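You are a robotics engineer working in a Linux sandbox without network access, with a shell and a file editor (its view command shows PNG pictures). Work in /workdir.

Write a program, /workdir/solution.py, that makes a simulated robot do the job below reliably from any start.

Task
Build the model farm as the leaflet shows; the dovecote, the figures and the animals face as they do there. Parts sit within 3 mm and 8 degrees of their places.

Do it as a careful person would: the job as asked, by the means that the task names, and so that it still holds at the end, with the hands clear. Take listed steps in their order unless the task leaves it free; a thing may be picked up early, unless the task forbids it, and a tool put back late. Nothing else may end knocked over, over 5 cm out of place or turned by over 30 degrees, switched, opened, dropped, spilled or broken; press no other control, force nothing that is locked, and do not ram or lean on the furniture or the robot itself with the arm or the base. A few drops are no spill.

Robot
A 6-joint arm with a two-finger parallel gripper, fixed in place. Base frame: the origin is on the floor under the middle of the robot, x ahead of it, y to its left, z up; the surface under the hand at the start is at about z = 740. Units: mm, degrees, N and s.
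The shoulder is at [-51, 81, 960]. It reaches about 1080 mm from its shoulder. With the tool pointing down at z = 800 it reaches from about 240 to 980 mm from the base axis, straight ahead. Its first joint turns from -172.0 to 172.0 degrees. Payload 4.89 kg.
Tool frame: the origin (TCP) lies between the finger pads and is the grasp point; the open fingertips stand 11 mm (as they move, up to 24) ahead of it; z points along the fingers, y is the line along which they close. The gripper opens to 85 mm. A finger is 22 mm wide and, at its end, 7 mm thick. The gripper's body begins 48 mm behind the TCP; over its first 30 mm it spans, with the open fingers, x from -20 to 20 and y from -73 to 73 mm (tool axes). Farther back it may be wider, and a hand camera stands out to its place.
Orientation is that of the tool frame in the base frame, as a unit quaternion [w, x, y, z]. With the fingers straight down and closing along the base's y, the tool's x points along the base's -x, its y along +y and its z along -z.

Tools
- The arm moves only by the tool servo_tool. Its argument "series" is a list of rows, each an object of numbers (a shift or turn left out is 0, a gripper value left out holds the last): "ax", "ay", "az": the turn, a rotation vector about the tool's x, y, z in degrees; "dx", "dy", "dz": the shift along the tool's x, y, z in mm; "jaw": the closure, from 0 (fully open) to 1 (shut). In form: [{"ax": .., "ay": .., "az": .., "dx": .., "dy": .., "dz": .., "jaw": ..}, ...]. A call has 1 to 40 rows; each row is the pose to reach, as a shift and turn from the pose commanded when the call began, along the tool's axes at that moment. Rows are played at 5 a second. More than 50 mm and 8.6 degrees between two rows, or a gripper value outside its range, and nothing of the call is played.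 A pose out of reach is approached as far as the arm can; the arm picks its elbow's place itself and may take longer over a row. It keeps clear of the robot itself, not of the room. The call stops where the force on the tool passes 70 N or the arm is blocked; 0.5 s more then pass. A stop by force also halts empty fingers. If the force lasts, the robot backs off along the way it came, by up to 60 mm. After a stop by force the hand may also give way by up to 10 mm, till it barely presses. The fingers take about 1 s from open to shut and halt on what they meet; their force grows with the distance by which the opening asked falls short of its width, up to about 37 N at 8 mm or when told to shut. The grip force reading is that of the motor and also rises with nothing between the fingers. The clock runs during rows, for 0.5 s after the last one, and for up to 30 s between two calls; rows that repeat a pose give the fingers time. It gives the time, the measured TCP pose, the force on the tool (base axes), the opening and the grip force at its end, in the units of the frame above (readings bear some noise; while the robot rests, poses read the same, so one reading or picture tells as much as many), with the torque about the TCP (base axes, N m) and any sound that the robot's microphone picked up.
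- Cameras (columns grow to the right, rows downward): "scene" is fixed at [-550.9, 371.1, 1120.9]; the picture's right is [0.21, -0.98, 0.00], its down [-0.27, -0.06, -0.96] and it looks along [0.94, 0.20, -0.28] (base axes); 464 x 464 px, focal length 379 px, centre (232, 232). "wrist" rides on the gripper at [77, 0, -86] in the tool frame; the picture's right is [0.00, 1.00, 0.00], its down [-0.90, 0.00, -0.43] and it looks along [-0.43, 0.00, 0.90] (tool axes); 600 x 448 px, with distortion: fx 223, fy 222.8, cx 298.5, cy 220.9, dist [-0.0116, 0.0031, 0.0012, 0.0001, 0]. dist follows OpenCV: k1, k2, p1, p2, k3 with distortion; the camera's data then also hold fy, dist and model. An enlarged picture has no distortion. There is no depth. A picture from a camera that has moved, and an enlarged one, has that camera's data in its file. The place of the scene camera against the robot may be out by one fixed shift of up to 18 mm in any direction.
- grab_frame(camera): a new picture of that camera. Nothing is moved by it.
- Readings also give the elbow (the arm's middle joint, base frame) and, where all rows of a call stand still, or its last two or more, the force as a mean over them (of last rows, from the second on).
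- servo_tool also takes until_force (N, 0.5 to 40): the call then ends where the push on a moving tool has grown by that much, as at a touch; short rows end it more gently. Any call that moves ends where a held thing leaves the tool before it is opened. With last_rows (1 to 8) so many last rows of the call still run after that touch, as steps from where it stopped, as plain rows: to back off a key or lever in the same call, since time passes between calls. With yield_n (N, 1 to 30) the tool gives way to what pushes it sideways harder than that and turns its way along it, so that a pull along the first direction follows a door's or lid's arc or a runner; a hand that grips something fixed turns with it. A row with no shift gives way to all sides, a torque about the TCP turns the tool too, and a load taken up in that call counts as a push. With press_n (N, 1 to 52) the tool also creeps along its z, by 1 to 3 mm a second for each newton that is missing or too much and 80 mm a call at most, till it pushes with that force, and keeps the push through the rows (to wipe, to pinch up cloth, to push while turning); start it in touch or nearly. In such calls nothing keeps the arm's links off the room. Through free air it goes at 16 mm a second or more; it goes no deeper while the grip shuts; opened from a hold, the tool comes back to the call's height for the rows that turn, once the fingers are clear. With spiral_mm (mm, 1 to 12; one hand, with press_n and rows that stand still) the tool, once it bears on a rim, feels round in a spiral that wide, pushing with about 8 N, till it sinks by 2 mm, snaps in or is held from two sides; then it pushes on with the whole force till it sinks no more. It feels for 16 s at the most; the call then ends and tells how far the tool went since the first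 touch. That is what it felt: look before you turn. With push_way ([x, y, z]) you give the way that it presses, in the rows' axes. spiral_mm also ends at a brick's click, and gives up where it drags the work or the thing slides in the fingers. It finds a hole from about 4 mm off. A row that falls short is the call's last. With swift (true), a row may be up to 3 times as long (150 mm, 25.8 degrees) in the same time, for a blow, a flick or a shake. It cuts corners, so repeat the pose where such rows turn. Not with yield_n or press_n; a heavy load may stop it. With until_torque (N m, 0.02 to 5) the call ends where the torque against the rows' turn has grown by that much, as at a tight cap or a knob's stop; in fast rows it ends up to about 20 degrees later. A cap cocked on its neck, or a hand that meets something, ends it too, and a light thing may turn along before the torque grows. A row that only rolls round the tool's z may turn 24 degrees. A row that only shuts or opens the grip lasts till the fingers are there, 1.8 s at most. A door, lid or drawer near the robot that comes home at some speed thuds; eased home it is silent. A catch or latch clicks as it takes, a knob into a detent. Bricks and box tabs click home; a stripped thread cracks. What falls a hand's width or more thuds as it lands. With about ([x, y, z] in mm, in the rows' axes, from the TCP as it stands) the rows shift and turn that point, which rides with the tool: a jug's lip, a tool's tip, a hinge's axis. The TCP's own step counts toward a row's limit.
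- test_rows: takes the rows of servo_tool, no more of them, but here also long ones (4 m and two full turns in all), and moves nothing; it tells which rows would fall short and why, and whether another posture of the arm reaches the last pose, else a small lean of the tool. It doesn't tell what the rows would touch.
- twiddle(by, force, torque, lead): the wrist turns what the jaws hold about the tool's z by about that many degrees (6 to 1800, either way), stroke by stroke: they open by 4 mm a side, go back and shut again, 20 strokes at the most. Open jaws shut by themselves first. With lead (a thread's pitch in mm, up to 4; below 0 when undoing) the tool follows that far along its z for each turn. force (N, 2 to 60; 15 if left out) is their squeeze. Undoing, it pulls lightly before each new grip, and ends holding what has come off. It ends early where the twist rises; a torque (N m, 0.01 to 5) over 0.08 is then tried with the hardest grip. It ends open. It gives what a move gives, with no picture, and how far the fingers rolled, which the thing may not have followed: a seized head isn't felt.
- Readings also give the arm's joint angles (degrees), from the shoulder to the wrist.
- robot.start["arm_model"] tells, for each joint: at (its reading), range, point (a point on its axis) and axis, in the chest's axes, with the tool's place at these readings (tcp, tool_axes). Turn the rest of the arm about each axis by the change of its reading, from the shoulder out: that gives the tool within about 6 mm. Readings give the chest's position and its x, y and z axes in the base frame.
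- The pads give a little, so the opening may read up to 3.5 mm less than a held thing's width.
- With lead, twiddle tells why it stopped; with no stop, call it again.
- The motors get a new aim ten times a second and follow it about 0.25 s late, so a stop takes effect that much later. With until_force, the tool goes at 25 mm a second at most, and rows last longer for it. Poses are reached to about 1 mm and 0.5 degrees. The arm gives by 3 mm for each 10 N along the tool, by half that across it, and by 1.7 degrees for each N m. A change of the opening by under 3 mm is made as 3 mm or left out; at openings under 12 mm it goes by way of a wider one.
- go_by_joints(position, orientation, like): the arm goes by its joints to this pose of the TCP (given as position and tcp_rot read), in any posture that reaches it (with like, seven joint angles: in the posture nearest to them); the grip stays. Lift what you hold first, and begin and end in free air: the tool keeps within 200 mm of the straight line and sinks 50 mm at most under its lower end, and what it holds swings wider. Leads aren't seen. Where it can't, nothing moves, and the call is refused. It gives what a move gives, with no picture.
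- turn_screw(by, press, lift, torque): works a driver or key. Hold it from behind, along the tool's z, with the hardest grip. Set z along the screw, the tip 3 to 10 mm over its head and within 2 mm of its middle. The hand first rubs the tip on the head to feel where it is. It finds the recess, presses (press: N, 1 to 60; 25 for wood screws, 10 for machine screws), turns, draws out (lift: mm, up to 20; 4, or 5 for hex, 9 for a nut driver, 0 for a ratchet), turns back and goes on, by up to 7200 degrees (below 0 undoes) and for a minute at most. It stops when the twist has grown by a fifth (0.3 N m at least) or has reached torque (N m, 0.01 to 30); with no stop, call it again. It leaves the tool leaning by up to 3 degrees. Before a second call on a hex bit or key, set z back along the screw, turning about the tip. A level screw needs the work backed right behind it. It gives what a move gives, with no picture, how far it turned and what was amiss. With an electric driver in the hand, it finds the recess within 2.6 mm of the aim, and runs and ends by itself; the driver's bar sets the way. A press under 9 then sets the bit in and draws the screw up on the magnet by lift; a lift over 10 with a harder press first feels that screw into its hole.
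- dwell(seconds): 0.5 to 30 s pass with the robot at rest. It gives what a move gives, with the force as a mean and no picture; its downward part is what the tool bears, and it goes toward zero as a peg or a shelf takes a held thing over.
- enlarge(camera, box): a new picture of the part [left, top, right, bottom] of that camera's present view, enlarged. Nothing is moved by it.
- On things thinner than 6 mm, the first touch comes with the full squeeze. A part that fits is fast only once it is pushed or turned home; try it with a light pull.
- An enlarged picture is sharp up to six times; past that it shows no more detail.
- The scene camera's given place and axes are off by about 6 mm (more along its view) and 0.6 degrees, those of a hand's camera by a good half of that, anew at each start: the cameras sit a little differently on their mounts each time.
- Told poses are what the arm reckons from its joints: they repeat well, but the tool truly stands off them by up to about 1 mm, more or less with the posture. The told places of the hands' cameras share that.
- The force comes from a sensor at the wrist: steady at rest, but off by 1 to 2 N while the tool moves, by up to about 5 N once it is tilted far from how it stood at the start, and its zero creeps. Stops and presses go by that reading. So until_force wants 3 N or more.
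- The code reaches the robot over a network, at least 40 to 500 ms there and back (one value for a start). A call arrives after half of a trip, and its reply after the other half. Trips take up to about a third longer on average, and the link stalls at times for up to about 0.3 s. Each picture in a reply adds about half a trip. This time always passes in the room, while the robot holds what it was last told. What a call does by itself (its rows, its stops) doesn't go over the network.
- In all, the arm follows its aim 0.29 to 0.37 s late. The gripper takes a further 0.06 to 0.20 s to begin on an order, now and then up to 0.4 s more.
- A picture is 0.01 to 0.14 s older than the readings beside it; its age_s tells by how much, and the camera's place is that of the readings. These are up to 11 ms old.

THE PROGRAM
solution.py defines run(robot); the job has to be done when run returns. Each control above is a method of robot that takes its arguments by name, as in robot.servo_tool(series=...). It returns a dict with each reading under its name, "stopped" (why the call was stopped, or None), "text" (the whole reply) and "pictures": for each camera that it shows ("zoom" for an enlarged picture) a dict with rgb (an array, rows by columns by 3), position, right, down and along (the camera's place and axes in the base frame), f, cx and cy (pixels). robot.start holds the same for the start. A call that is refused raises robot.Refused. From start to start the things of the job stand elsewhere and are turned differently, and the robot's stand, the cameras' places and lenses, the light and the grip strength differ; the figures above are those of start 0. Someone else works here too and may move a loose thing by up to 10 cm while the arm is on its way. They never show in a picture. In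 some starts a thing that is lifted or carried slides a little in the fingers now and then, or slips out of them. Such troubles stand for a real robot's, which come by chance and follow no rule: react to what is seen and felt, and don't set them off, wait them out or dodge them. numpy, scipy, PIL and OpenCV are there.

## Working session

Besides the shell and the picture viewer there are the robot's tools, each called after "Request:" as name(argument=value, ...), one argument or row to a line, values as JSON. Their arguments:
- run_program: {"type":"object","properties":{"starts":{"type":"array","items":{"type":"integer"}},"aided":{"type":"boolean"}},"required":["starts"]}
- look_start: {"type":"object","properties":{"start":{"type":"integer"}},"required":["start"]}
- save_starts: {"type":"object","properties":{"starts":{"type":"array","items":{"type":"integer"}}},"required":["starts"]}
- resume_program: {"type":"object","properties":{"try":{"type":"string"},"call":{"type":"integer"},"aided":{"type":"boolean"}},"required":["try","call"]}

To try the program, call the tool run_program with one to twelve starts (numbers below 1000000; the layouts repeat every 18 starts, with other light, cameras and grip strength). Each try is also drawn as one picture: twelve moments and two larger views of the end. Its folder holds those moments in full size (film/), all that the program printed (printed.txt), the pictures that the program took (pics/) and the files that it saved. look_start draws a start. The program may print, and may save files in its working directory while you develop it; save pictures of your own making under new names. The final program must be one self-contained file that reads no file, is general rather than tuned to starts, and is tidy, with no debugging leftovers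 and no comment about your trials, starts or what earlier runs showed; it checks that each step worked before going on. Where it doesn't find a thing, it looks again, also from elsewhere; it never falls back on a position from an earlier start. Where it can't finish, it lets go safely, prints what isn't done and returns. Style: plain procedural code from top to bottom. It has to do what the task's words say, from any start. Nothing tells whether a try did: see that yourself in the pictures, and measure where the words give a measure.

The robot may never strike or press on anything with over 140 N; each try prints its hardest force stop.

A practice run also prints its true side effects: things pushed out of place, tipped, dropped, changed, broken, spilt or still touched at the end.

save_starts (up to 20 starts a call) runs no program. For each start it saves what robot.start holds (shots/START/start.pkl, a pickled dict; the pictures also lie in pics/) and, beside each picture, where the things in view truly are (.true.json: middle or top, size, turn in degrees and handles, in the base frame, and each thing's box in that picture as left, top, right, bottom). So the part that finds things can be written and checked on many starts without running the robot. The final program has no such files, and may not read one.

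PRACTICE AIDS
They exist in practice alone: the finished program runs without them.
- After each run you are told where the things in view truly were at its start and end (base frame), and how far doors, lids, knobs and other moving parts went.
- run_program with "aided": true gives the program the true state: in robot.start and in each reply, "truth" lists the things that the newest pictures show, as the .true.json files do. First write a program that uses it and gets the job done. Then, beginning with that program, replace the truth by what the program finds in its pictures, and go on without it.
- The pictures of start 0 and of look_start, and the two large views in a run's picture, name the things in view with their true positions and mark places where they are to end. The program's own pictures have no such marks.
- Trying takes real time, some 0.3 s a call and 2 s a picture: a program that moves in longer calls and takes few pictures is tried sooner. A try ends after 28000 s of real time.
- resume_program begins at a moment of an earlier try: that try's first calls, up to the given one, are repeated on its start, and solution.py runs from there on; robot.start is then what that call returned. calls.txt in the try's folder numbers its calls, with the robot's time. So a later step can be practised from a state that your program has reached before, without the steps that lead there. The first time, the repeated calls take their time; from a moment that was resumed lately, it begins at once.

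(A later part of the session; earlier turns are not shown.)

```bash
cd /workdir; sed -n 470,1000p solution.py
```

```text
    """One record for each part and one for each place; places are in the order of the steps."""
    kinds = {build: make_kind(build) for build in KINDS}
    parts = [SimpleNamespace(kind=kinds[build], pose=None, last=None, hint=None, failed=[]) for build, _, _ in STEPS]
    places = []
    for build, at, bearers in STEPS:
        pieces = [(material, points + spot) for other, spot, _ in STEPS if other in bearers
                  for material, points in other()]
        near = np.linalg.norm((lawn.rim.at - at)[:, :2], axis=1) < 130
        seat = model(pieces, 1., 1e4) if bearers else trimmed(lawn, near)
        places.append(SimpleNamespace(kind=kinds[build], pose=pose(at), bearers=bearers, seat=seat, tries=0))
    return parts, places


# ---------------------------------------------------------------------------------------------------------- pictures

def make_view(picture):
    """A picture with its camera's pose as told (base frame); place_view() puts it into the farm's frame.

    light holds the picture without its gamma: blur does not shift the edges in that.
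    """
    rgb = np.ascontiguousarray(picture["rgb"], np.uint8)
    axes = Rotation.from_matrix(np.array([picture["right"], picture["down"], picture["along"]]).T).as_matrix()
    return SimpleNamespace(told=pose(picture["position"], axes), told_f=picture["f"],
                           centre=np.array([picture["cx"], picture["cy"]]) - .5,
                           rgb=rgb, light=(rgb / np.float32(255)) ** 2.2, edges=None, size=np.array(rgb.shape[1::-1]))


def place_view(view, farm, mount):
    """farm is the farm's pose in the base frame; mount is the camera's error: shift, turn and zoom in percent."""
    view.pose = inverse(farm) @ view.told @ nudge(mount)
    view.eye, view.f = view.pose[:3, 3], view.told_f * (1 + mount[6] / 100)
    return view


def project(view, points):
    local = (points - view.eye) @ view.pose[:3, :3]
    return view.centre + view.f * local[..., :2] / np.maximum(local[..., 2:], 1)


def in_frame(view, pixels, margin=1):
    return ((pixels >= margin) & (pixels <= view.size - 1 - margin)).all(-1)


def sample(image, pixels):
    """The image's values at an array of pixels, rows by columns by 2."""
    pixels = np.clip(pixels, -9, 9999).astype(np.float32)
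    return cv2.remap(image, pixels[..., 0], pixels[..., 1], cv2.INTER_LINEAR, borderMode=cv2.BORDER_REPLICATE)


def in_sight(view, points, others):
    """Which points lie in the picture and behind none of the others, given as (shape, pose, swell)."""
    clear = in_frame(view, project(view, points), 3)
    if not clear.any():
        return clear
    middle = points.mean(0)
    extent = np.linalg.norm(points - middle, axis=1).max()
    way = view.eye - middle
    for shape, T, swell in others:
        offset = apply(T, shape.middle) - middle
        aside = offset - way * np.clip(offset @ way / (way @ way), 0, 1)
        if np.linalg.norm(aside) < shape.radius + extent + 3 and clear.any():
            back = inverse(T)
            clear[clear] = ~hidden(shape, apply(back, points[clear]), apply(back, view.eye), swell)
    return clear


def facing_edges(shape, eye):
    """The numbers of the rim samples that make an edge for this eye, and which of all samples are contours."""
    rim = shape.rim
    left, right = (rim.left * (eye - rim.at)).sum(1), (rim.right * (eye - rim.at)).sum(1)
    return np.flatnonzero((left * right < 0) | (rim.sharp & (left > 0))), left * right < 0


def outline(shape, T, view, others, most=500):
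    """The numbers of the rim samples that should show as edges, and which of these are contours."""
    chosen, contour = facing_edges(shape, apply(inverse(T), view.eye))
    chosen = chosen[:most][in_sight(view, apply(T, shape.rim.at[chosen[:most]]), [(shape, T, -.05)] + others)]
    return chosen, contour[chosen]


def edge_frames(view, points, ways):
    """For points on edges: their pixels, the edges' normals in the picture and the pixels per mm."""
    pixels = project(view, points)
    along = unit(project(view, points + ways * .1) - pixels)
    return pixels, along[:, ::-1] * (1, -1), view.f / ((points - view.eye) @ view.pose[:3, 2])


def find_edges(view, pixels, normals, reach):
    """Looks across each expected edge, up to reach pixels; gives the offset and the contrast of the edge found."""
    steps = np.arange(-np.ceil(reach) - 3, np.ceil(reach) + 3.1, .5)
    line = pixels[:, None] + normals[:, None] * steps[:, None]
    sideways = normals[:, None, ::-1] * (1.5, -1.5)
    light = np.mean([sample(view.light, line + k * sideways) for k in (-1, 0, 1)], axis=0)
    colours = light ** (1 / 2.2)
    slope, contrast = (np.linalg.norm(ndimage.gaussian_filter1d(profile, 1.6, axis=1, order=1, mode="nearest"), axis=2)
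                       for profile in (light, colours))
    contrast = 2 * contrast[:, 1:-1] / (colours.mean((1, 2))[:, None] + .1)
    before, here, after = slope[:, :-2], slope[:, 1:-1], slope[:, 2:]
    peaks = (here >= before) & (here > after) & (np.abs(steps[1:-1]) <= reach + .5)
    merit = peaks * np.sqrt(contrast) * np.exp(-(steps[1:-1] / reach) ** 2)
    best = np.arange(len(pixels)), merit.argmax(1)
    curve = np.minimum(before[best] - 2 * here[best] + after[best], -1e-9)
    offset = steps[1:-1][best[1]] + np.clip(.25 * (before[best] - after[best]) / curve, -.25, .25)
    return offset, contrast[best] * peaks[best]


def fit_pose(shape, T, views, others, reaches=(2, 1.5, 1, .7, .5), slack=None, around=None):
    """Moves a shape till its edges lie on those in the views. Gives its pose and each view's share of matched edges.

    reaches are the search ranges of the rounds in mm. slack says how far the shape is expected to lie from T, as
    shifts and turns along the axes of the pose around.
    """
    around = pose(apply(T, shape.middle)) if around is None else around
    slack = np.array((10, 10, 10, 20, 20, 20) if slack is None else slack, float)
    start, step, shares = inverse(around) @ T, np.zeros(6), []
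    for reach in reaches:
        rates, misses, weights, shares = [], [], [], []
        for view in views:
            chosen, contour = outline(shape, T, view, others + view.hand)
            if len(chosen) < 8:
                shares.append(np.nan)
                continue
            points = apply(T, shape.rim.at[chosen])
            pixels, normals, scale = edge_frames(view, points, shape.rim.way[chosen] @ T[:3, :3].T)
            offset, contrast = find_edges(view, pixels, normals, max(1.5, reach * scale.mean()))
            moved = [around @ nudge(step + .01 * e) @ start for e in np.eye(6)]
            rates.append(np.array([((project(view, apply(M, shape.rim.at[chosen])) - pixels) * normals).sum(1) * 100
                                   for M in moved]).T / scale[:, None])
            misses.append(offset / scale)
            trust = np.clip(contrast / .06 - .15, 0, 1)
            weight = np.where(contour, 1, .5) * np.minimum(1, scale.mean() / 3)
            weights.append(trust * weight)
            hit = np.abs(offset) < np.maximum(1, .45 * scale)
            shares.append(float(np.average(hit * np.minimum(1, trust * 3), weights=weight)))
        if not rates:
            break
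        rates, misses, weights = np.vstack(rates), np.concatenate(misses), np.concatenate(weights)
        change = np.zeros(6)
        for width in (reach, .6 * reach, .4 * reach, .35 * reach):
            w = weights / (1 + ((misses - rates @ change) / width) ** 2) ** 2
            change = np.linalg.solve(rates.T @ (rates * w[:, None]) + np.diag(slack ** -2.),
                                     rates.T @ (w * misses) - step / slack ** 2)
        step = step + change
        T = around @ nudge(step) @ start
    return T, np.array(shares)


def mean_share(shares, unseen=.5):
    """The mean over the views that showed the shape, or a stand-in if none did."""
    return np.nanmean(shares) if np.isfinite(shares).any() else unseen


# ----------------------------------------------------------------------------------------------------------- heights

MAP_CORNER, MAP_SIZE = np.array([-800, -400]), (850, 1600)
MARGINS = (1, 3, 7)


def raise_heights(heights, shape, T):
    """Enters a shape's upper side into a height map of 1 mm cells."""
    planes = shape.planes @ inverse(T)
    for corners, faces in zip(shape.corners, np.split(planes, shape.first[1:])):
        corners = apply(T, corners)[:, :2] - MAP_CORNER
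        x0, y0 = np.maximum(corners.min(0), 0).astype(int)
        x1, y1 = np.clip(corners.max(0) + 2, 0, MAP_SIZE[::-1]).astype(int)
        x, y = np.arange(x0, x1) + MAP_CORNER[0], np.arange(y0, y1)[:, None] + MAP_CORNER[1]
        top, bottom = np.full((len(y), len(x)), 1e4), np.full((len(y), len(x)), -1e4)
        for a, b, c, d in faces:
            if c > -1e-4:
                top = np.minimum(top, (.2 * np.hypot(a, b) - d - a * x - b * y) / max(c, 1e-4))
            else:
                bottom = np.maximum(bottom, (.2 * np.hypot(a, b) - d - a * x - b * y) / c)
        patch = heights[y0:y1, x0:x1]
        patch[:] = np.where(top >= bottom, np.maximum(patch, top), patch)
    return heights


def map_heights(job, without=None):
    """Maps the furniture and all known parts but one, as they are and widened by each of the margins."""
    job.heights = job.ground.copy()
    for part in job.parts:
        if part is not without and part.pose is not None:
            raise_heights(job.heights, part.kind.body, part.pose)
    job.wide = [cv2.dilate(job.heights, cv2.getStructuringElement(cv2.MORPH_ELLIPSE, (2 * m + 1, 2 * m + 1)))
                for m in MARGINS]


def cells(points):
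    column = np.clip((points[..., 0] + (.5 - MAP_CORNER[0])).astype(np.int32), 0, MAP_SIZE[1] - 1)
    return np.clip((points[..., 1] + (.5 - MAP_CORNER[1])).astype(np.int32), 0, MAP_SIZE[0] - 1) * MAP_SIZE[1] + column


def spread(poses, points):
    """The points as each of the poses places them."""
    poses = poses.astype(np.float32)
    return points.astype(np.float32) @ poses[:, :3, :3].swapaxes(1, 2) + poses[:, None, :3, 3]


def headroom(maps, poses, cloud):
    """For each map and pose: how high the cloud stays above the map."""
    room = [np.zeros((len(maps), 0))]
    for first in range(0, len(poses), 100):
        points = spread(poses[first:first + 100], cloud)
        where = cells(points)
        room.append([(points[..., 2] - heights.take(where)).min(1) for heights in maps])
    return np.hstack(room)


# --------------------------------------------------------------------------------------------------------------- arm

def posture(job, tools):
    """How the arm stands for tool poses: the angles of its first two joints and its last one, the fifth joint's axis,
    the span from shoulder to wrist and the wrist's distance from the robot's column."""
    tools = job.farm @ tools
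    x, z = tools[..., :3, 0], tools[..., :3, 2]
    wrist = tools[..., :3, 3] - 242 * z - job.shoulder
    radius = np.hypot(wrist[..., 0], wrist[..., 1])
    swing = np.arctan2(wrist[..., 1], wrist[..., 0]) - np.arcsin(np.minimum(1, 133.9 / radius))
    across = np.stack([-np.sin(swing), np.cos(swing), 0 * swing], -1)
    axis = unit(np.cross(across, z))
    ahead, up = ((wrist + 100 * axis) * np.cross(across, Z)).sum(-1), (wrist + 100 * axis)[..., 2]
    span = np.hypot(ahead, up)
    tilt = np.arctan2(ahead, up) - np.arccos(np.clip((425 ** 2 + span ** 2 - 392 ** 2) / (2 * 425 * span), -1, 1))
    roll = np.arctan2((np.cross(axis, x) * z).sum(-1), (axis * x).sum(-1))
    return SimpleNamespace(swing=np.degrees(swing), tilt=np.degrees(tilt), roll=np.degrees(roll),
                           axis=axis @ job.farm[:3, :3], span=span, radius=radius)


def leeway(job, tools):
    """About how far each tool pose lies within the arm's reach: the joints' ranges bound it, and the robot's body."""
    arm = posture(job, tools)
    body = np.interp(arm.swing, (16, 24, 30, 36, 50, 72, 110), (-90, -38, -24, -17, -13, -12, 2))
    return np.min([812 - arm.span, arm.span - 195, arm.radius - 215, 2 * (173 - np.abs(arm.roll)),
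                   6 * (arm.tilt - body)], 0)


def raised(T, height):
    return pose((0, 0, height)) @ T


def glide(job, start, end, stride=45., bow=0):
    """Poses from start to end: the tool tilts the short way, the last joint turns evenly and the TCP goes straight, or
    in a bow away from the robot."""
    rolls = posture(job, np.array([start, end])).roll
    outward = unit(((start + end)[:3, 3] / 2 - apply(inverse(job.farm), job.shoulder)) * (1, 1, 0))
    count = max(1, int(np.ceil((np.linalg.norm(end[:3, 3] - start[:3, 3]) + 4 * abs(bow)) / stride)))
    while True:
        shares = np.linspace(0, 1, count + 1)
        poses = start + (end - start) * shares[:, None, None]
        poses[:, :3, 3] += bow * (1 - np.abs(2 * shares - 1) ** 3)[:, None] * outward
        z = poses[:, :3, 2] = unit(poses[:, :3, 2])
        axis, roll = posture(job, poses).axis, np.radians(np.interp(shares, (0, 1), rolls))[:, None]
        poses[:, :3, 0] = axis * np.cos(roll) + np.cross(z, axis) * np.sin(roll)
        poses[:, :3, 1] = np.cross(z, poses[:, :3, 0])
        turns = Rotation.from_matrix(poses[:-1, :3, :3].swapaxes(1, 2) @ poses[1:, :3, :3]).magnitude()
        if np.degrees(turns.max()) < 8 or count > 300:
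            return list(poses[1:])
        count += 1


def read(job, reply):
    job.told = pose(reply["position"], Rotation.from_quat(reply["tcp_rot"], scalar_first=True).as_matrix())
    job.tool = inverse(job.farm) @ job.told
    job.gap = reply["grip_width"]
    job.force = np.array(reply.get("mean force", reply["contact_force"])) @ job.farm[:3, :3]


def move(job, poses, gap=None, **options):
    """Leads the tool through the poses and tells whether it got to the last.

    Rows count from the commanded pose, which is not told; job.aim reckons it and is drawn towards the readings.
    """
    for first in range(0, len(poses), 36):
        series = []
        for T in poses[first:first + 36]:
            step = inverse(job.aim) @ T
            numbers = np.r_[step[:3, 3], turn_vector(step)].round(3).tolist()
            row = dict(zip(("dx", "dy", "dz", "ax", "ay", "az"), numbers))
            series.append(row if gap is None else dict(row, jaw=float(np.clip(1 - gap / 85, 0, 1))))
        try:
            reply = job.robot.servo_tool(series=series, **options)
        except job.robot.Refused:
            job.aim = job.tool
            return False
        read(job, reply)
        off = inverse(T) @ job.tool
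        far = np.linalg.norm(off[:3, 3])
        job.aim = job.tool if reply["stopped"] or far > 1.6 else T @ nudge(np.r_[off[:3, 3], turn_vector(off)] / 4)
        if reply["stopped"] or far > 6:
            return False
    return True


def go(job, target, gap=None, stride=45., **options):
    """Goes straight to a pose and comes to rest there."""
    return move(job, glide(job, job.tool, target, stride) + [target] * 2, gap, **options)


def set_jaw(job, gap):
    reply = job.robot.servo_tool(series=[{"jaw": float(np.clip(1 - gap / 85, 0, 1))}] * 3)
    read(job, reply)


def feel(job, way, steps, force=4):
    """Moves the tool along a direction in such steps till it meets something. Tells whether it did."""
    poses = [pose(way * length) @ job.aim for length in np.cumsum(steps)]
    return not move(job, poses + poses[-1:], until_force=force)


def clear_of_all(job, tool, gap):
    """The tool's pose, raised till the hand clears everything however far it is shut."""
    cloud = np.vstack([hand(round(gap * share)).cloud for share in (0, .5, 1)])
    return raised(tool, max(0, 9 - headroom(job.wide[1:2], tool[None], cloud)[0, 0]))


def route(job, target, cloud, bow):
    """Poses that lead up, over everything in the cloud's way and down to the target."""
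    line = np.array([job.tool] + glide(job, job.tool, target, 11, bow))
    levels = ndimage.maximum_filter1d(line[:, 2, 3] - headroom(job.wide[-1:], line, cloud)[0] + 18, 13)
    levels = np.maximum(levels, line[:, 2, 3])
    line[:, 2, 3] = np.minimum(np.maximum.accumulate(levels), np.maximum.accumulate(levels[::-1])[::-1])
    poses = glide(job, job.tool, line[0], 30) + [line[0]] * 2 if line[0, 2, 3] > job.tool[2, 3] else []
    stops = np.r_[0:len(line) - 1:4, len(line) - 1]
    poses += [T for start, end in zip(line[stops], line[stops[1:]]) for T in glide(job, start, end, 48)]
    poses += [line[-1]] * 2
    return poses + (glide(job, line[-1], target, 25) + [target] * 2 if line[-1, 2, 3] > target[2, 3] else [])


def travel(job, target, gap=None, load=np.zeros((0, 3))):
    """Goes to the target by the route that keeps within reach best. load is a cloud of what the hand holds."""
    cloud = np.vstack([hand(round(job.gap)).cloud, hand(round(job.gap if gap is None else gap)).cloud, load])
    routes = []
    for bow in (0, 60, -60, 120, -120, 200):
        poses = route(job, target, cloud, bow)
        routes.append((np.sum(np.minimum(leeway(job, np.array(poses)), 0) ** 2), poses))
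        if routes[-1][0] == 0:
            break
    return move(job, min(routes, key=lambda entry: entry[0])[1], gap)


# ------------------------------------------------------------------------------------------------------------ camera

def snap(job, points):
    """An enlarged picture from the hand's camera that just holds the points."""
    camera = job.tool @ job.camera @ nudge(job.mount)
    local = apply(inverse(camera), points)
    pixels = np.clip(job.lens.centre + job.lens.told_f * local[:, :2] / np.maximum(local[:, 2:], 1), 0, job.lens.size)
    half = min(max(50, *np.ptp(pixels, axis=0) * (.5, .67) + 3), job.lens.size[0] / 2 - 3) * np.array([1, .747])
    middle = np.clip((pixels.min(0) + pixels.max(0)) / 2, half, job.lens.size - half)
    reply = job.robot.enlarge(camera="wrist", box=np.r_[middle - half, middle + half].astype(int).tolist())
    view = place_view(make_view(reply["pictures"]["zoom"]), job.farm, job.mount)
    view.tool, view.hand = job.told, [(hand(round(job.gap)).front, job.tool, 1)]
    return view


def cube(middle, half):
    return np.array(list(itertools.product((-1, 1), repeat=3))) * half + middle


def viewpoint(job, target, azimuth, slant, standoff, side=None):
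    """A tool pose, high above all loose parts, from which the camera sees the target about as wished. The azimuth
    tells where the camera stands, seen from the target; side tells where it should lie, seen from the tool."""
    leans = [np.eye(4)] + [turn(apply(turn(Z, a), X), lean) for lean in (14, 28, 40) for a in range(0, 360, 30)]
    axes = np.array([lean @ turn(Z, yaw) @ turn(X, 180) for lean in leans for yaw in range(0, 360, 20)])
    rays = unit([(x, y, 1) for x in (-.45, 0, .45) for y in (-.27, -.5)]) @ job.camera[:3, :3].T
    offsets = np.array([job.camera[:3, 3] + ray * standoff * k for ray in rays for k in (1, 1.15, 1.35)])
    tools = np.repeat(axes[:, None], len(offsets), 1)
    tools[..., :3, 3] = target - spread(axes, offsets)
    tools = tools.reshape(-1, 4, 4)
    tools = tools[(leeway(job, tools) > 12) & (posture(job, tools).tilt > -14) & (tools[:, 2, 3] > 150)]
    sight = (tools @ job.camera)[:, :3, 3] - target
    wish = apply(turn(Z, azimuth) @ turn(Y, slant), Z)
    seconds = np.maximum(np.linalg.norm(tools[:, :3, 3] - job.tool[:3, 3], axis=1) / 220,
                         np.abs(posture(job, tools).roll - posture(job, job.tool).roll) / 40)
    cost = (np.linalg.norm(unit(sight) - wish, axis=1) * 8 + np.linalg.norm(sight, axis=1) / standoff * 4
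            + (1 + tools[:, 2, 2]) * 3 + seconds * .4)
    if side is not None:
        cost -= tools[:, :3, 0] @ apply(turn(Z, side), X) * 8
    tools = tools[np.argsort(cost)[:400]]
    clear = headroom(job.wide[-1:], tools, hand(85).cloud[::3])[0] > 40
    return tools[clear.argmax()] if clear.any() else None


def look(job, middle, half, azimuth, slant, standoff, side=None):
    """Takes the camera to a viewpoint and pictures a box. Gives a list of one view, or of none."""
    tool = viewpoint(job, middle, azimuth, slant, standoff, side)
    if tool is None:
        return []
    if not travel(job, tool):
        read(job, job.robot.dwell(seconds=1))
    return [snap(job, cube(middle, half))]


# ------------------------------------------------------------------------------------------------------------- plate

def match_pattern(image, pattern, x, y, yaws):
    """Where a square pattern fits best into an image whose pixels lie at x and y: a merit and the pose."""
    best, middle = (-np.inf, np.eye(4)), len(pattern) // 2
    pattern = np.float32(pattern / np.abs(pattern).sum())
    for yaw in yaws:
        turned = cv2.warpAffine(pattern, cv2.getRotationMatrix2D((middle, middle), -yaw, 1), pattern.shape)
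        _, merit, _, (i, j) = cv2.minMaxLoc(cv2.filter2D(image, -1, turned, borderType=cv2.BORDER_CONSTANT))
        if merit > best[0]:
            best = merit, pose((x[j, i], y[j, i], 0)) @ turn(Z, yaw)
    return best


def match_plate(view, level):
    """Looks for the plate in a view whose frame has the board at this level. Gives a merit and the plate's pose."""
    cell, count = 3, 400
    ray = apply(view.pose, (*(view.size / 2 - view.centre) / view.f, 1)) - view.eye
    middle = view.eye + ray * np.clip((level + PLATE_TOP - view.eye[2]) / min(ray[2], -1e-3), 0, 1200)
    x, y = np.meshgrid(*[(np.arange(count) - count / 2) * cell + m for m in middle[:2]])
    pixels = project(view, np.dstack([x, y, 0 * x + level + PLATE_TOP]))
    red, green, blue = np.log(sample(view.rgb, pixels).astype(np.float32) + 8).transpose(2, 0, 1)
    seen = in_frame(view, pixels).astype(np.float32)
    olive = green - red + .3 * np.clip(green - blue, 0, .5) - .3 * np.clip(4.2 - green, 0, 1)
    usual = cv2.blur(olive * seen, (151, 151)) / (cv2.blur(seen, (151, 151)) + 1e-3)
    olive = np.clip((olive - usual - .07) / .06, -1, 1) * seen
    u, v = np.meshgrid(*[(np.arange(141) - 70) * cell] * 2)
    pattern = np.where((abs(u) < 155) & (abs(v) < 90), 1, -.5 * ((abs(u) < 175) & (abs(v) < 110)))
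    for sx, sy, length, width in SOCKETS:
        pattern[(abs(u - sx) < length / 2) & (abs(v - sy) < width / 2)] = -2
    merit, T = match_pattern(olive, pattern, x, y, range(0, 360, 3))
    return merit, raised(T, level)


def set_leaflet(job, T, width):
    """Maps the ground with the leaflet at this pose. Its pictures, above where parts may lie, are to be ignored."""
    job.ground = raise_heights(np.full(MAP_SIZE, TABLE, np.float32), job.furniture, np.eye(4))
    raise_heights(job.ground, solid(leaflet(width)), T)
    job.leaflet = solid(leaflet(width)), T @ pose((0, 33, 80)), 0


def find_leaflet(views):
    """Looks for the leaflet's white lower edge on the table. Gives the pose of its middle, or None."""
    x, y = np.meshgrid(np.arange(-200, 520, 2.), np.arange(60, 360, 2.))
    total, seen = 0, 0
    for view in views:
        pixels = project(view, np.dstack([x, y, 0 * x + TABLE]))
        shown = in_frame(view, pixels) & (view.eye[1] < 100)
        total, seen = total + shown * np.log(sample(view.rgb, pixels)[..., 2] + 8.), seen + shown
    white = total / np.maximum(seen, 1)
    white = np.float32((white - np.median(white[seen > 0])) * (seen > 0))
    u, v = np.meshgrid(*[np.arange(-230, 231, 2)] * 2)
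    merit, T = match_pattern(white, np.where((abs(u) < 211) & (v > 0), 1, -1) * (abs(v) < 10), x, y, range(-30, 31))
    return raised(T, TABLE) if merit > .3 else None


def close_in(job):
    """Leaves the leaflet only the room that it does take, since a part may have fallen in front of it."""
    if job.stand is not None:
        set_leaflet(job, job.stand, 460)


def set_farm(job, farm):
    job.farm = farm
    job.aim = job.tool = inverse(farm) @ job.told


def find_plate(job):
    """Finds the plate roughly: by the start's pictures first, then by searching round the robot from high up."""
    level = TABLE_HEIGHT - TABLE
    guesses = [match_plate(place_view(make_view(picture), job.farm, job.mount), level)
               for picture in job.robot.start["pictures"].values()]
    spots = [T[:3, 3] for _, T in sorted(guesses, key=lambda guess: -guess[0])] + [job.tool[:3, 3]]
    spots += [apply(turn(Z, a), 620 * X) for a in (0, 35, 70, -35, -70)]
    for spot in spots[:1] + spots:
        over = pose((*spot[:2], level + 350), job.tool[:3, :3])
        if leeway(job, over) < 0 or not go(job, raised(job.tool, over[2, 3] - job.tool[2, 3])) or not go(job, over):
            continue
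        view = snap(job, cube((*spot[:2], level), (230, 230, 0)))
        merit, T = match_plate(view, level)
        if merit > .45:
            set_farm(job, T)
            return place_view(view, job.farm, job.mount)
    return None


def socket_rims(view):
    """Points on the near rims of the sockets that the view shows, and the ways from them into the green."""
    points, normals = [], []
    for x, y, *size in SOCKETS:
        for normal, share in itertools.product((X, -X, Y, -Y), np.linspace(-.33, .33, 5)):
            points.append((x, y, PLATE_TOP) + (normal / 2 + np.cross(Z, normal) * share) * (*size, 0))
            normals.append(normal)
    points, normals = np.array(points), np.array(normals)
    keep = (((view.eye - points) * normals).sum(1) > 0) & in_sight(view, points, view.hand)
    return points[keep], normals[keep]


def stripe_borders():
    """Points round the light stripes on the open fingers, in the tool's frame, and the ways from them into these."""
    top, rows = finger_tip(85) - 37.1, []
    for side in (-1, 1):
        rows += [(11, side * 44.17, z, 0, side, 0) for z in np.linspace(top + 2, top + 29, 60)]
        rows += [(11, side * 49.23, z, 0, -side, 0) for z in np.linspace(top + 2, top + 15, 40)]
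        rows += [(11, side * y, top, 0, 0, 1) for y in np.linspace(45.2, 48.2, 50)]
    return np.hsplit(np.array(rows), 2)


def bright_edges(view, points, normals, reach):
    """Looks near the points for where it gets brighter along the normals. Gives the points and normals for which it
    does, and the pixels."""
    if not len(points):
        return points, normals, points[:, :2]
    steps = np.arange(-reach - 1.5, reach + 1.5, .04)
    pixels = project(view, points[:, None] + normals[:, None] * steps[:, None])
    slope = ndimage.gaussian_filter1d(sample(view.light, pixels)[..., 1], 10, order=1, mode="nearest")
    best = np.arange(len(points)), (slope * (np.abs(steps) < reach)).argmax(1)
    keep = (slope[best] > .0006) & (np.abs(steps[best[1]]) < reach - .05)
    return points[keep], normals[keep], pixels[best][keep]


def edge_misses(view, points, normals, pixels, facing):
    """How far the edges seen lie from the points, measured in the faces that bear them."""
    rays = np.c_[(pixels - view.centre) / view.f, np.ones(len(pixels))] @ view.pose[:3, :3].T
    lengths = (points - view.eye) @ facing / (rays @ facing)
    return ((view.eye + rays * lengths[:, None] - points) * normals).sum(1)


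def solve_mount(job, views, fingers):
    """Solves for the plate's pose and the hand camera's true place. Tells whether all the edges agree."""
    rough, guess = job.farm, np.zeros(13)

    def misses(x):
        rows = [edge_misses(place_view(view, rough @ nudge(x), x[6:]), *edges, Z) for view, edges in zip(views, rims)]
        return np.concatenate(rows + [edge_misses(place_view(fingers, fingers.tool, x[6:]), *stripes, X),
                                      x[6:] / (40, 40, 60, 4, 4, 4, 3)])

    for reach, close in ((9, 0), (8, 0), (5, 0), (3, 0), (1.5, 2.5), (1.2, 1.5), (1, 1)):
```

```bash
cd /workdir; sed -n 1000,1480p solution.py
```

```text
    for reach, close in ((9, 0), (8, 0), (5, 0), (3, 0), (1.5, 2.5), (1.2, 1.5), (1, 1)):
        rims = [bright_edges(place_view(view, rough @ nudge(guess), guess[6:]), *socket_rims(view), reach)
                for view in views]
        stripes = bright_edges(place_view(fingers, fingers.tool, guess[6:]), *stripe_borders(), close)
        fit = least_squares(misses, guess, loss="cauchy", f_scale=max(reach, close) / 4)
        guess = fit.x
    set_farm(job, rough @ nudge(guess[:6] * (1, 1, 1, 0, 0, 1)))
    job.mount = guess[6:]
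    for view in views:
        place_view(view, job.farm, job.mount)
    return sum(len(edges[0]) for edges in rims) > 250 and np.median(np.abs(fit.fun)) < .3


def plate_views(job):
    """Pictures of the plate from five sides."""
    map_heights(job)
    return [view for azimuth, slant, side in ((-135, 35, 180), (-90, 40, -90), (-45, 35, 0), (45, 25, 60), (0, 0, -60))
            for view in look(job, PLATE_TOP * Z, (150, 85, 0), azimuth, slant, 290, side)]


def calibrate(job):
    """Pictures the plate from several sides, and the fingers; from that, sets up the farm's frame, the camera and
    the colours. Tells whether it worked."""
    first = find_plate(job)
    if first is None:
        return False
    fingers = snap(job, apply(job.tool, cube((0, 0, finger_tip(85) - 19), (13, 54, 23))))
    for earlier in ([first], [], []):
        views = earlier + plate_views(job)
        if solve_mount(job, views, fingers):
            job.colours = colour_table(views)
            return True
    return False


# ------------------------------------------------------------------------------------------------------------ search

# Colours as logarithms against the plate's green: brightness and its spread; then for red and for blue against green
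# the mean, its change with brightness and the spread.
COLOURS = [(OCHRE, -.01, .31, .15, -.21, .023, -.11, .56, .057), (TILE, -.23, .40, .43, -.24, .070, .08, .18, .059),
           (WALNUT, -.68, .25, .24, .03, .042, .04, -.10, .080), (WALNUT, -.32, .25, .15, -.27, .027, .18, .31, .045),
           (STONE, .13, .27, .02, -.14, .026, .21, .18, .039), (RECESS, -.15, .35, .04, -.05, .030, .18, .10, .043),
           (BRASS, -.27, .34, .20, -.25, .041, -.23, .60, .199), (LEAF, -.25, .34, -.23, .02, .072, .07, .05, .046),
           (MOSS, -.41, .32, -.01, -.02, .038, .05, .01, .071), (GREY, -.02, .27, .01, -.14, .028, .28, .15, .044),
           (WHITE, .24, .27, -.01, -.19, .041, .26, .20, .054), (BLACK, -.60, .35, 0, 0, .052, .26, .01, .079),
           (BLUE, .02, .24, -.24, .09, .087, .49, -.08, .082), (RED, -.30, .37, .56, -.41, .157, .20, .11, .080),
           (CLOAK, -.42, .32, .17, -.04, .032, .14, .04, .046), (STRAW, .13, .25, .09, -.23, .037, .10, .27, .071),
           (LILAC, .22, .20, .02, -.19, .042, .56, -.34, .122), (GRASS, -.01, .15, 0, 0, .020, 0, .13, .030),
           (WOOD, -.09, .21, .17, -.21, .030, .06, .19, .060), (WOOD, -.42, .18, .20, -.09, .026, .01, -.04, .053)]
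BLANK = 64 ** 3
WEIGHTS = np.array([.2, 1])  # of colours and edges


def colour_table(views):
    """For each material and colour code: the log odds that the colour shows this material and not the bare ground."""
    lawn = np.array([(x, y, PLATE_TOP) for x in range(-145, 145, 10) for y in (-80, -35, -22)])
    pixels = [project(view, lawn) for view in views]
    green = np.median(np.vstack([sample(view.rgb, p[None])[0][in_frame(view, p)] for view, p in zip(views, pixels)]), 0)
    r, g, b = np.log((np.indices((64, 64, 64)).reshape(3, -1).T * 4 + 42) / (green + 40)).T
    likely = np.zeros((WOOD + 1, BLANK), np.float32)
    for material, bright, spread0, red, slope1, spread1, blue, slope2, spread2 in COLOURS:
        light = (r + g + b) / 3 - bright
        misfit = ((light / spread0) ** 2 + ((r - g - red - slope1 * light) / spread1) ** 2
                  + ((b - g - blue - slope2 * light) / spread2) ** 2)
        likely[material] += (1 + misfit / 6) ** -4.5 / (spread0 * spread1 * spread2)
    return np.pad(np.clip(np.log(likely / (.5 * likely[WOOD] + .3 * likely[GRASS] + 4)), -2, 2), ((0, 0), (0, 1)))


def obstacles(job, without=None):
    """All known things but one part, as in_sight() takes them."""
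    return [(job.furniture, np.eye(4), -.1)] + [(part.kind.shape, part.pose, .5) for part in job.parts
                                                if part is not without and part.pose is not None]


def stroke(direction, half):
    """A small picture of a line through its middle."""
    x, y = np.meshgrid(*[np.arange(-half, half + 1)] * 2)
    across, along = y * np.cos(direction) - x * np.sin(direction), x * np.cos(direction) + y * np.sin(direction)
    return (np.maximum(1 - np.abs(across), 0) * (np.abs(along) <= half + .3)).astype(np.float32)


def edge_maps(rgb):
    """For eight directions: each pixel's distance from a crisp edge that runs that way. Also the edges' density."""
    logs = np.log(rgb + np.float32(45))
    ways = np.arange(8, dtype=np.float32) * np.pi / 8
    slopes = []
    for blur in (1.1, 3.5):
        dx, dy = (cv2.Sobel(cv2.GaussianBlur(logs, (0, 0), blur), -1, 1 - k, k) / 8 for k in (0, 1))
        across = [cv2.filter2D(dy * np.cos(a) - dx * np.sin(a), -1, stroke(a, 3) / stroke(a, 3).sum()) for a in ways]
        slopes.append(np.sqrt([cv2.transform(slope ** 2, np.ones((1, 3))) for slope in across]))
    fine, coarse = slopes
    crisp = (fine - coarse > max(.007, 4 * np.percentile(fine[:, ::5, ::5], 25))) & (fine > .85 * fine.max(0))
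    edges = crisp & [slope >= cv2.dilate(slope, np.uint8(stroke(a + np.pi / 2, 2) > .4))
                     for a, slope in zip(ways, fine)]
    maps = np.array([cv2.distanceTransform(np.uint8(~edge), cv2.DIST_L2, 3) for edge in edges])
    return np.minimum(maps * 4, 255).astype(np.uint8), cv2.GaussianBlur(np.float32(np.any(edges, 0)), (0, 0), 7)


def prepare(job, views, covers):
    """Gives each view its edge maps and a colour code for each pixel. The furniture's edges are left blank, and so is
    what the hand or one of the covers may fill."""
    for view in views:
        if view.edges is None:
            view.edges, view.density = edge_maps(view.rgb)
        r, g, b = (cv2.GaussianBlur(view.rgb, (0, 0), .8) >> 2).astype(np.int32).transpose(2, 0, 1)
        view.codes = np.ascontiguousarray(r << 12 | g << 6 | b)
        blank = np.zeros(r.shape, np.uint8)
        blank.put(pixel_numbers(view, project(view, job.seams)), 1)
        for shape, T, _ in covers + view.hand + [job.leaflet]:
            for corners in shape.corners:
                pixels = np.clip(project(view, apply(T, corners)), -9999, 9999).round().astype(np.int32)
                cv2.fillConvexPoly(blank, cv2.convexHull(pixels), 1)
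        view.codes[cv2.dilate(blank, np.ones((5, 5), np.uint8)) > 0] = BLANK
        view.codes[[0, -1]] = view.codes[:, [0, -1]] = BLANK


def pixel_numbers(view, pixels):
    pixels = np.clip(pixels + .5, 0, view.size - 1).astype(np.int32)
    return pixels[..., 1] * view.size[0] + pixels[..., 0]


def likeness(job, kind, poses, views, count=SPOTS, reach=2.):
    """For each pose: the mean log odds of the colours where the part would show in the prepared views, and the share
    of its edges that have an edge within reach."""
    skin, rim = kind.shape.skin, kind.shape.rim
    middles = spread(poses, kind.centre[None])[:, 0]
    totals, weights = np.zeros((2, len(poses))), np.full((2, len(poses)), .03 * count)
    for view in views:
        near = np.flatnonzero(in_frame(view, project(view, middles)))
        sights = (np.einsum("pji,pj->pi", poses[near, :3, :3], view.eye - middles[near]) @ SIGHTS.T).argmax(1)
        points = spread(poses[near], skin.at[:count])
        weight = kind.showing[sights, :count] * (points[..., 2] > job.ground.take(cells(points)) - 1)
        codes = view.codes.take(pixel_numbers(view, project(view, points)))
        totals[0, near] += (weight * job.colours[skin.material[:count], codes]).sum(1)
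        weights[0, near] += weight.sum(1)
        lines = kind.lines[sights, :count]
        pixels = project(view, spread(poses[near], rim.at[lines]))
        along = project(view, spread(poses[near], (rim.at + rim.way)[lines])) - pixels
        numbers = pixel_numbers(view, pixels)
        ways = np.rint(np.arctan2(along[..., 1], along[..., 0]) * 8 / np.pi).astype(np.int32) % 8
        scale = view.f / np.linalg.norm(middles[near] - view.eye, axis=1, keepdims=True)
        misses = view.edges.take(ways * view.codes.size + numbers) / (4 * reach * scale)
        weight = np.where(view.codes.take(numbers) == BLANK, 0, 1)
        totals[1, near] += (weight / (1 + misses ** 2)).sum(1)
        weights[1, near] += .25 * count + .75 * weight.sum(1)
    return totals / weights


def views_of(kind, T, views):
    return [view for view in views if in_frame(view, project(view, apply(T, kind.centre)), 5)]


def judge(job, kind, T, views, others, **options):
    """Fits a pose to the prepared views. Gives a merit from edges and colours, and the pose."""
    views = views_of(kind, T, views)
    T, shares = fit_pose(kind.shape, T, views, others, **options)
    if np.isnan(shares).all():
        return -1., T
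    return np.nanmean(shares) + .2 * likeness(job, kind, T[None], views)[0, 0] - .3 * (np.isfinite(shares).sum() < 2), T


def levelled(kind, T):
    """The pose, turned about the part's centre till it has a face to lie on at the bottom."""
    middle = apply(T, kind.centre)
    return pose(middle) @ turn_onto(min(kind.lies @ T[:3, :3].T, key=lambda way: way[2]), -Z) @ pose(-middle) @ T


def settle(job, kind, fit, views, others):
    """Lays a fitted pose level if it nearly is and the views agree."""
    merit, T = fit[0], levelled(kind, fit[1])
    tilt = np.linalg.norm(turn_vector(T @ inverse(fit[1])))
    if tilt > (24 if kind.build is finial else 12):
        return fit
    sink = headroom([job.heights], T[None], kind.cloud)[0, 0]
    level = judge(job, kind, raised(T, -sink) if abs(sink) < 5 else T, views, others,
                  reaches=(2, 1.2, .8), slack=(3, 3, .05 if abs(sink) < 5 else 1, .01, .01, 5))
    return level if level[0] > merit - (.15 if tilt < 3 else .07) else fit


def marks_seen(kind, T, view, others):
    """How many more of a part's one-sided marks are found than missed. Those on its other edges tell nothing."""
    rim, chosen = kind.shape.rim, outline(kind.shape, T, view, others + view.hand, 1500)[0]
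    marked = kind.marks[chosen]
    if marked.sum() < 4 or marked.all():
        return 0
    pixels, normals, scale = edge_frames(view, apply(T, rim.at[chosen]), rim.way[chosen] @ T[:3, :3].T)
    offset, contrast = find_edges(view, pixels, normals, max(1.5, 1.2 * scale.mean()))
    found = (np.abs(offset) < np.maximum(1, .6 * scale)) * np.clip(contrast / .06 - .7, 0, 1)
    return (found - .3)[marked & (cdist(pixels, pixels[~marked]).min(1) > np.maximum(2, 1.3 * scale))].sum()


def true_facing(kind, T, views, others):
    """Of the quarter turns of a pose, the one that the part's one-sided marks bear out best. A single view needs
    clearer signs to overrule the pose, since shading can pass for marks."""
    if len(kind.alike) > 1:
        return T
    poses = [T @ turn(Z, yaw) for yaw in (0, 90, 180, 270)]
    merits = [sum(marks_seen(kind, U, view, others) for view in views) for U in poses]
    return poses[np.argmax(np.add(merits, (8 if len(views) > 1 else 16, 0, 0, 0)))]


def lower(job, kind, poses):
    """Lets each pose down till the part touches what lies below."""
    poses[:, 2, 3] -= headroom([job.heights], poses, kind.cloud[:len(kind.corners) + 70])[0]
    return poses


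def tumble(kind, count):
    """Random ways in which the part may lie, some of them leaning."""
    leans = RANDOM.normal(size=(count, 3)) * (14, 14, 0) * (RANDOM.random((count, 1)) < .35)
    yaws = RANDOM.uniform(0, 360, (count, 1)) * Z
    poses = np.array([turn_onto(down, -Z) for down in kind.lies])
    poses = poses[RANDOM.integers(len(poses), size=count) * (RANDOM.random(count) < .8)]
    poses[:, :3, :3] = matrices(leans) @ matrices(yaws) @ poses[:, :3, :3]
    return poses


def scatter(job, kind, views, region, count):
    """Random resting poses that put some spot of the part where the views show edges and its colour."""
    x, y = (a.ravel() for a in np.meshgrid(*[np.arange(low, high, 5.) for low, high in region]))
    ground = np.c_[x, y, job.heights.take(cells(np.c_[x, y]))]
    points = np.vstack([ground + Z * height for height in (6, 18, 36)])
    spots = RANDOM.integers(SPOTS, size=count)
    materials, numbers = np.unique(kind.shape.skin.material[spots], return_inverse=True)
    total, seen = np.zeros((len(materials), len(points))), np.ones(len(points))
    for view in views:
        pixels = pixel_numbers(view, project(view, points))
        shown = np.flatnonzero(view.codes.take(pixels) != BLANK)
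        total[:, shown] += (job.colours[materials[:, None], view.codes.take(pixels[shown])]
                            + 20 * np.minimum(view.density.take(pixels[shown]), .1) - 1)
        seen[shown] += 1
    poses = tumble(kind, count)
    poses[:, :3, 3] = -np.einsum("pij,pj->pi", poses[:, :3, :3], kind.shape.skin.at[spots])
    for number, chance in enumerate(np.exp(2.5 * (total + 1) / seen) * (seen > 1) + 1e-9):
        poses[numbers == number, :3, 3] += RANDOM.choice(points, (numbers == number).sum(), p=chance / chance.sum())
    return lower(job, kind, poses)


def jiggle(kind, poses, size):
    """Random changes of the poses: mostly small, now and then a quarter or half turn or a wholly new way to lie."""
    count = len(poses)
    sizes = size * RANDOM.choice((.3, .6, 1), (count, 1))
    levers = np.maximum(np.ptp(kind.corners, axis=0)[[[1, 0, 0], [2, 2, 1]]].max(0) / 2, 12)
    turns = RANDOM.normal(size=(count, 3)) * sizes * 50 / levers
    turns = np.einsum("pij,pj->pi", poses[:, :3, :3], turns)
    turns[RANDOM.random(count) < .5, :2] = 0
    axes = np.eye(3)[RANDOM.integers(3, size=count)]
    flips = axes * RANDOM.choice((0, 90, 180, 270), (count, 1), p=(.85, .04, .07, .04))
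    moved = poses.copy()
    moved[:, :3, :3] = matrices(turns) @ poses[:, :3, :3] @ matrices(flips)
    fresh = RANDOM.random(count) < size / 30
    moved[fresh, :3, :3] = tumble(kind, fresh.sum())[:, :3, :3]
    moved[:, :3, 3] += (poses - moved)[:, :3, :3] @ kind.shape.middle + RANDOM.normal(size=(count, 3)) * sizes
    return moved


def distance(kind, T, U):
    """How far the part's corners move from one pose to the other, at the most; poses that look alike count as one."""
    return np.linalg.norm(spread(U @ np.array(kind.alike), kind.corners) - apply(T, kind.corners), axis=2).max(1).min()


def distinct(kind, poses, merits):
    """The five best poses that differ from each other."""
    best = []
    for T in poses[np.argsort(-merits)[:300]]:
        if len(best) < 5 and all(distance(kind, T, U) > 6 for U in best):
            best.append(T)
    return best


def search(job, kind, views, region):
    """Improves many random poses step by step; no place may take up more than a part of them. Gives the best few."""
    def rate(poses, count, reach):
        on_leaflet = job.ground.take(cells(spread(poses, kind.centre[None])[:, 0])) > 35
        return WEIGHTS @ likeness(job, kind, poses, views, count, reach) - on_leaflet

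    poses = scatter(job, kind, views, region, 15000)
    merits = rate(poses, 30, 5)
    for keep, count, size, rounds in ((900, 30, 8, 3), (380, 45, 5, 4), (170, 80, 3, 5), (80, 150, 1.6, 5)):
        poses = poses[np.argsort(-merits)[:3000]]
        middles = spread(poses, kind.shape.middle[None])[:, 0]
        rivals = np.tril(cdist(middles, middles) < 35, -1).sum(1)
        poses = poses[rivals < keep / 4][:keep]
        for _ in range(rounds):
            tries = np.vstack([poses, lower(job, kind, jiggle(kind, np.tile(poses, (6, 1, 1)), size))])
            merits = rate(tries, count, .8 + size * .4).reshape(7, -1)
            poses, merits = tries[merits.argmax(0) * len(poses) + np.arange(len(poses))], merits.max(0)
    return distinct(kind, poses, merits)


def sits(kind, T, place):
    """Tells whether a part at this pose is in a place. The canopy may lean there."""
    return kind is place.kind and distance(kind, T, place.pose) < (10 if kind.build is canopy else 4.5)


def sitter(job, place):
    """The part that sits in a place, or None."""
    return next((part for part in job.parts if part.pose is not None and sits(part.kind, part.pose, place)), None)


def overlaps(job, part, T):
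    """Tells whether the part at this pose would be inside another part, by more than its tenon. In its place it may be
    inside the parts that it bears."""
    if any(place.tries and sits(part.kind, T, place) and sitter(job, place) is None for place in job.places):
        return False
    points = part.kind.shape.skin.at[:200]
    points = apply(T, points[points[:, 2] > part.kind.depth])
    return any((gaps(shape, apply(inverse(U), points)).min(1) < -1.5).mean() > .06
               or np.linalg.norm(apply(U, shape.middle) - apply(T, part.kind.shape.middle)) < 6
               for shape, U, _ in obstacles(job, part)[1:] if np.linalg.norm(U[:3, 3] - T[:3, 3]) < 170)


def borne(job, kind, T):
    """Tells whether the part at this pose touches known things on all sides of its centre, and so can rest there."""
    points = apply(T, kind.cloud)
    touching = (points - apply(T, kind.centre))[points[:, 2] < job.wide[1].take(cells(points)) + 3]
    ways = np.array([apply(turn(Z, heading), X) for heading in range(0, 360, 30)])
    return len(touching) > 0 and (touching @ ways.T).max(0).min() > -8


def choose(job, part, guesses, views, least, **options):
    """Gives the part the best of the guessed poses, if the views bear it out. Gives the best one's merit and pose.

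    A place that the part may have been set into needs less proof, a pose in which nothing known bears it needs more.
    """
    others = obstacles(job, part)
    fits = [judge(job, part.kind, T, views, others, **options) for T in guesses]
    fits = sorted([fit for fit in fits if not overlaps(job, part, fit[1])],
                  key=lambda fit: -fit[0] - .15 * borne(job, part.kind, fit[1]))
    merit, T = fits[0] if fits else (-1, np.eye(4))
    if any(place.tries and sits(part.kind, T, place) for place in job.places):
        least = min(least, .58)
    elif not borne(job, part.kind, T):
        least = .95
    if merit > least:
        part.pose = true_facing(part.kind, settle(job, part.kind, fits[0], views, others)[1], views, others)
    return merit, T


def usual_poses(job, kind):
    """A part's poses in its slots, and in each place where it may have been set: fully home, or cocked on the rim."""
    yaws, mouth = range(0, 360, 90)[:4 // len(kind.alike) + 1], pose(kind.depth * Z)
    seats = kind.play + [raised(mouth @ turn(axis, 13) @ inverse(mouth), 5) for axis in (X, -X, Y, -Y)]
    return ([pose((*slot, 0)) @ turn(Z, yaw) for slot in kind.slots for yaw in yaws]
            + [place.pose @ T for place in job.places if place.kind is kind and place.tries for T in seats])


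def find_parts(job, views, region, least=.68):
    """Looks for all lost parts in the views, large ones first: in their slots and places, then where they were last
    and anywhere in the region. There, a find with a middling merit is noted as a hint, to be looked at closely."""
    lost = sorted([part for part in job.parts if part.pose is None], key=lambda part: -len(part.kind.shape.skin.at))
    map_heights(job)
    prepare(job, views, [])
    for part in lost:
        part.hint = None
        usual = np.reshape([T for T in usual_poses(job, part.kind) if not overlaps(job, part, T)], (-1, 4, 4))
        usual = usual[np.argsort(-WEIGHTS @ likeness(job, part.kind, usual, views))[:5]]
        choose(job, part, usual, views, least + .02, reaches=(3, 2, 1.2, .8), slack=(2, 2, .3, .7, .7, 2))
    for part in [part for part in lost if part.pose is None]:
        map_heights(job)
        prepare(job, views, obstacles(job)[1:])
        guesses = search(job, part.kind, views, region) + ([] if part.last is None else [part.last])
        merit, T = choose(job, part, guesses, views, least, reaches=(3, 2, 1.2, .8))
        part.hint = T if .45 < merit < 1 and borne(job, part.kind, T) else None
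    map_heights(job)


# ------------------------------------------------------------------------------------------------------------- grips

TABLE_AREA = ((-560, 550), (-254, 300))
PAD = 36  # the length of a finger's pad
LANES = np.array([0, 3, 7, 11, 15, 19, 24, 32, 45, 60])
BITES = np.array([5.5, 7.5, 9.5, 12, 15, 18, 21, 25, 29, 34, 40, 47, 55, 63])
SPARES = {5: 2.5, 9: 1, 16: 0}  # by how much the fingers may be opened wider than the part, and the cost of it
REGRIP = 9  # the cost of putting a part down and taking it up anew


def closing_ways(kind):
    """The directions along which the fingers may close on a part: across two opposite flats."""
    if kind.build in FIGURES:
        return [X] + [apply(turn(Z, a), X) for a in range(18, 180, 36)]
    if kind.build is cypress:
        return [apply(turn(Z, a), X) for a in range(15, 180, 30)]
    if kind.build is finial:
        return [apply(turn(Z, a), X) for a in np.arange(22.5, 180, 45)]
    return [X, Y, Z]


def pinches(points, facing, centre, spacing):
    """The sound pinches of a part that is given in the tool's axes: rows of the TCP, the width and a flaw.

    facing is the part of each point's normal that lies along the closing direction. Of pinches that lie closer
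    together than spacing, the best is kept.
    """
    best = {}
    for lane in np.unique(np.r_[LANES, -LANES]) + centre[0]:
        aside = np.abs(points[:, 0] - lane)
        if (aside < 7).sum() < 10:
            continue
        near = aside < 23
        (x, y, z), aside, normal = points[near].T, aside[near], facing[near]
        tips = z[aside < 11].min() + BITES[:, None]
        pad = (aside < 10) & (z < tips - 1) & (z > tips - PAD)
        high, low = np.where(pad, y, -999).max(1, keepdims=True), np.where(pad, y, 999).min(1, keepdims=True)
        bulging = ((y > high + 1.2) | (y < low - 1.2)) & (z < tips + 2) & ((aside < 13) | (z < tips - PAD))
        sides = pad & (y > high - .5) & (normal > .96), pad & (y < low + .5) & (normal < -.96)
        for k in np.flatnonzero((np.minimum(sides[0].sum(1), sides[1].sum(1)) > 1) & ~bulging.any(1)):
            width = (high - low)[k, 0]
            patches = [np.c_[x[side[k]], z[side[k]]] for side in sides]
            middles = [patch.mean(0) for patch in patches]
            sizes = [np.sqrt(patch.var(0).sum()) for patch in patches]
            depth = tips[k, 0] - finger_tip(min(width, 85))
            skew = np.linalg.norm(middles[0] - middles[1]) - sum(sizes)
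            if 4 < width < 77 and skew < 2 and z.min() > depth - 43 and points[:, 2].min() > depth - 56:
                contact = np.mean(middles, 0)
                flaw = ((np.linalg.norm(contact - centre[::2]) + 12) / (np.mean(sizes) + 2) * .7 + max(skew + 2, 0) * .3
                        + abs(contact[0] - lane) * .25 + abs(lane - centre[0]) * .03
                        + max(7 - tips[k, 0] + contact[1], 0) * .4)
                group = k, round((lane - centre[0]) / spacing)
                if flaw < best.get(group, [11])[-1]:
                    best[group] = lane, (high + low)[k, 0] / 2, depth, width, flaw
    return best.values()


def holds(kind, way):
    """The pieces of a part that may be pinched along a direction, as sets of their numbers."""
    return [range(len(kind.body.hulls))] + [[0], [1]] * int(kind.build is canopy and way[0] == 1)


def find_grips(kind):
    """All sound grips of a part: the tool's poses in the part's frame, the widths and the flaws."""
    if kind.grips is None:
        skin, tools, rows = kind.body.skin, [], []
        spacing = 4 if kind.build is cypress else 16  # the cypresses' places are tight
        for y, pieces in [(way, pieces) for way in closing_ways(kind) for pieces in holds(kind, way)]:
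            points, normals, mine = skin.at[:5000], skin.normal[:5000], np.isin(skin.piece[:5000], pieces)
            for degrees in range(0, 360, 15):
                z = apply(turn(y, degrees), unit(np.cross(y, X if abs(y[0]) < .5 else Z)))
                axes = np.c_[np.cross(y, z), y, z]
                for *place, width, flaw in pinches(points[mine] @ axes, normals[mine] @ y, kind.centre @ axes, spacing):
                    rest = points[~mine][:600] @ axes - place
                    if all((gaps(hand(min(round(width) + spare, 85)).front, rest) > 1).all() for spare in (0, 8, 16)):
                        tools += [pose(axes @ place, axes), pose(axes @ place, axes * (-1, -1, 1))]
                        rows += [(width, flaw)] * 2
        widths, flaws = np.array(rows).T
        kind.grips = SimpleNamespace(tools=np.array(tools), widths=widths.round().astype(int), flaws=flaws)
    return kind.grips


@functools.cache
def sweep(width, spare):
    """Points of the hand as it opens from a width and draws back."""
    shut, wide = hand(width).cloud, hand(min(width + spare, 85)).cloud
    return np.vstack([wide, shut[shut[:, 2] > finger_tip(width) - 3], wide[::5] - 20 * Z, wide[2::5] - 45 * Z])


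def lean_cost(cosines):
    degrees = np.degrees(np.arccos(np.clip(cosines, -1, 1)))
    return np.where(degrees < 62, (degrees / 28) ** 2 + degrees / 30, np.inf)


def room_cost(job, tools, widths, spares):
    """For tool poses: a cost for leaning, awkward postures and lack of room, and the best of the spare openings."""
    costs = np.full((len(spares), len(tools)), np.inf)
    fit = leeway(job, np.array([tools, raised(tools, 70), raised(tools @ pose(-45 * Z), 70)])).min(0) > 3
    base = lean_cost(-tools[:, 2, 2]) + 2 * (leeway(job, tools) < 40)
    for width in np.unique(widths):
        chosen = np.flatnonzero(fit & np.isfinite(base) & (widths == width))
        for number, (spare, cost) in enumerate(spares.items()):
            room = headroom(job.wide, tools[chosen], sweep(width, spare))
            costs[number, chosen] = np.where(room[0] > 1.2, cost + (2, 4, 1.5) @ np.clip(1 - room / 5, 0, 1), np.inf)
            chosen = chosen[room[0] > 1.2]
    return base + costs.min(0), np.array(list(spares))[costs.argmin(0)]


def rest_pose(kind, down):
    """The part at rest on the board with this direction pointing down, its centre over the origin."""
    T = turn_onto(down, -Z) @ pose(-kind.centre)
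    return raised(T, -apply(T, kind.corners)[:, 2].min())
```

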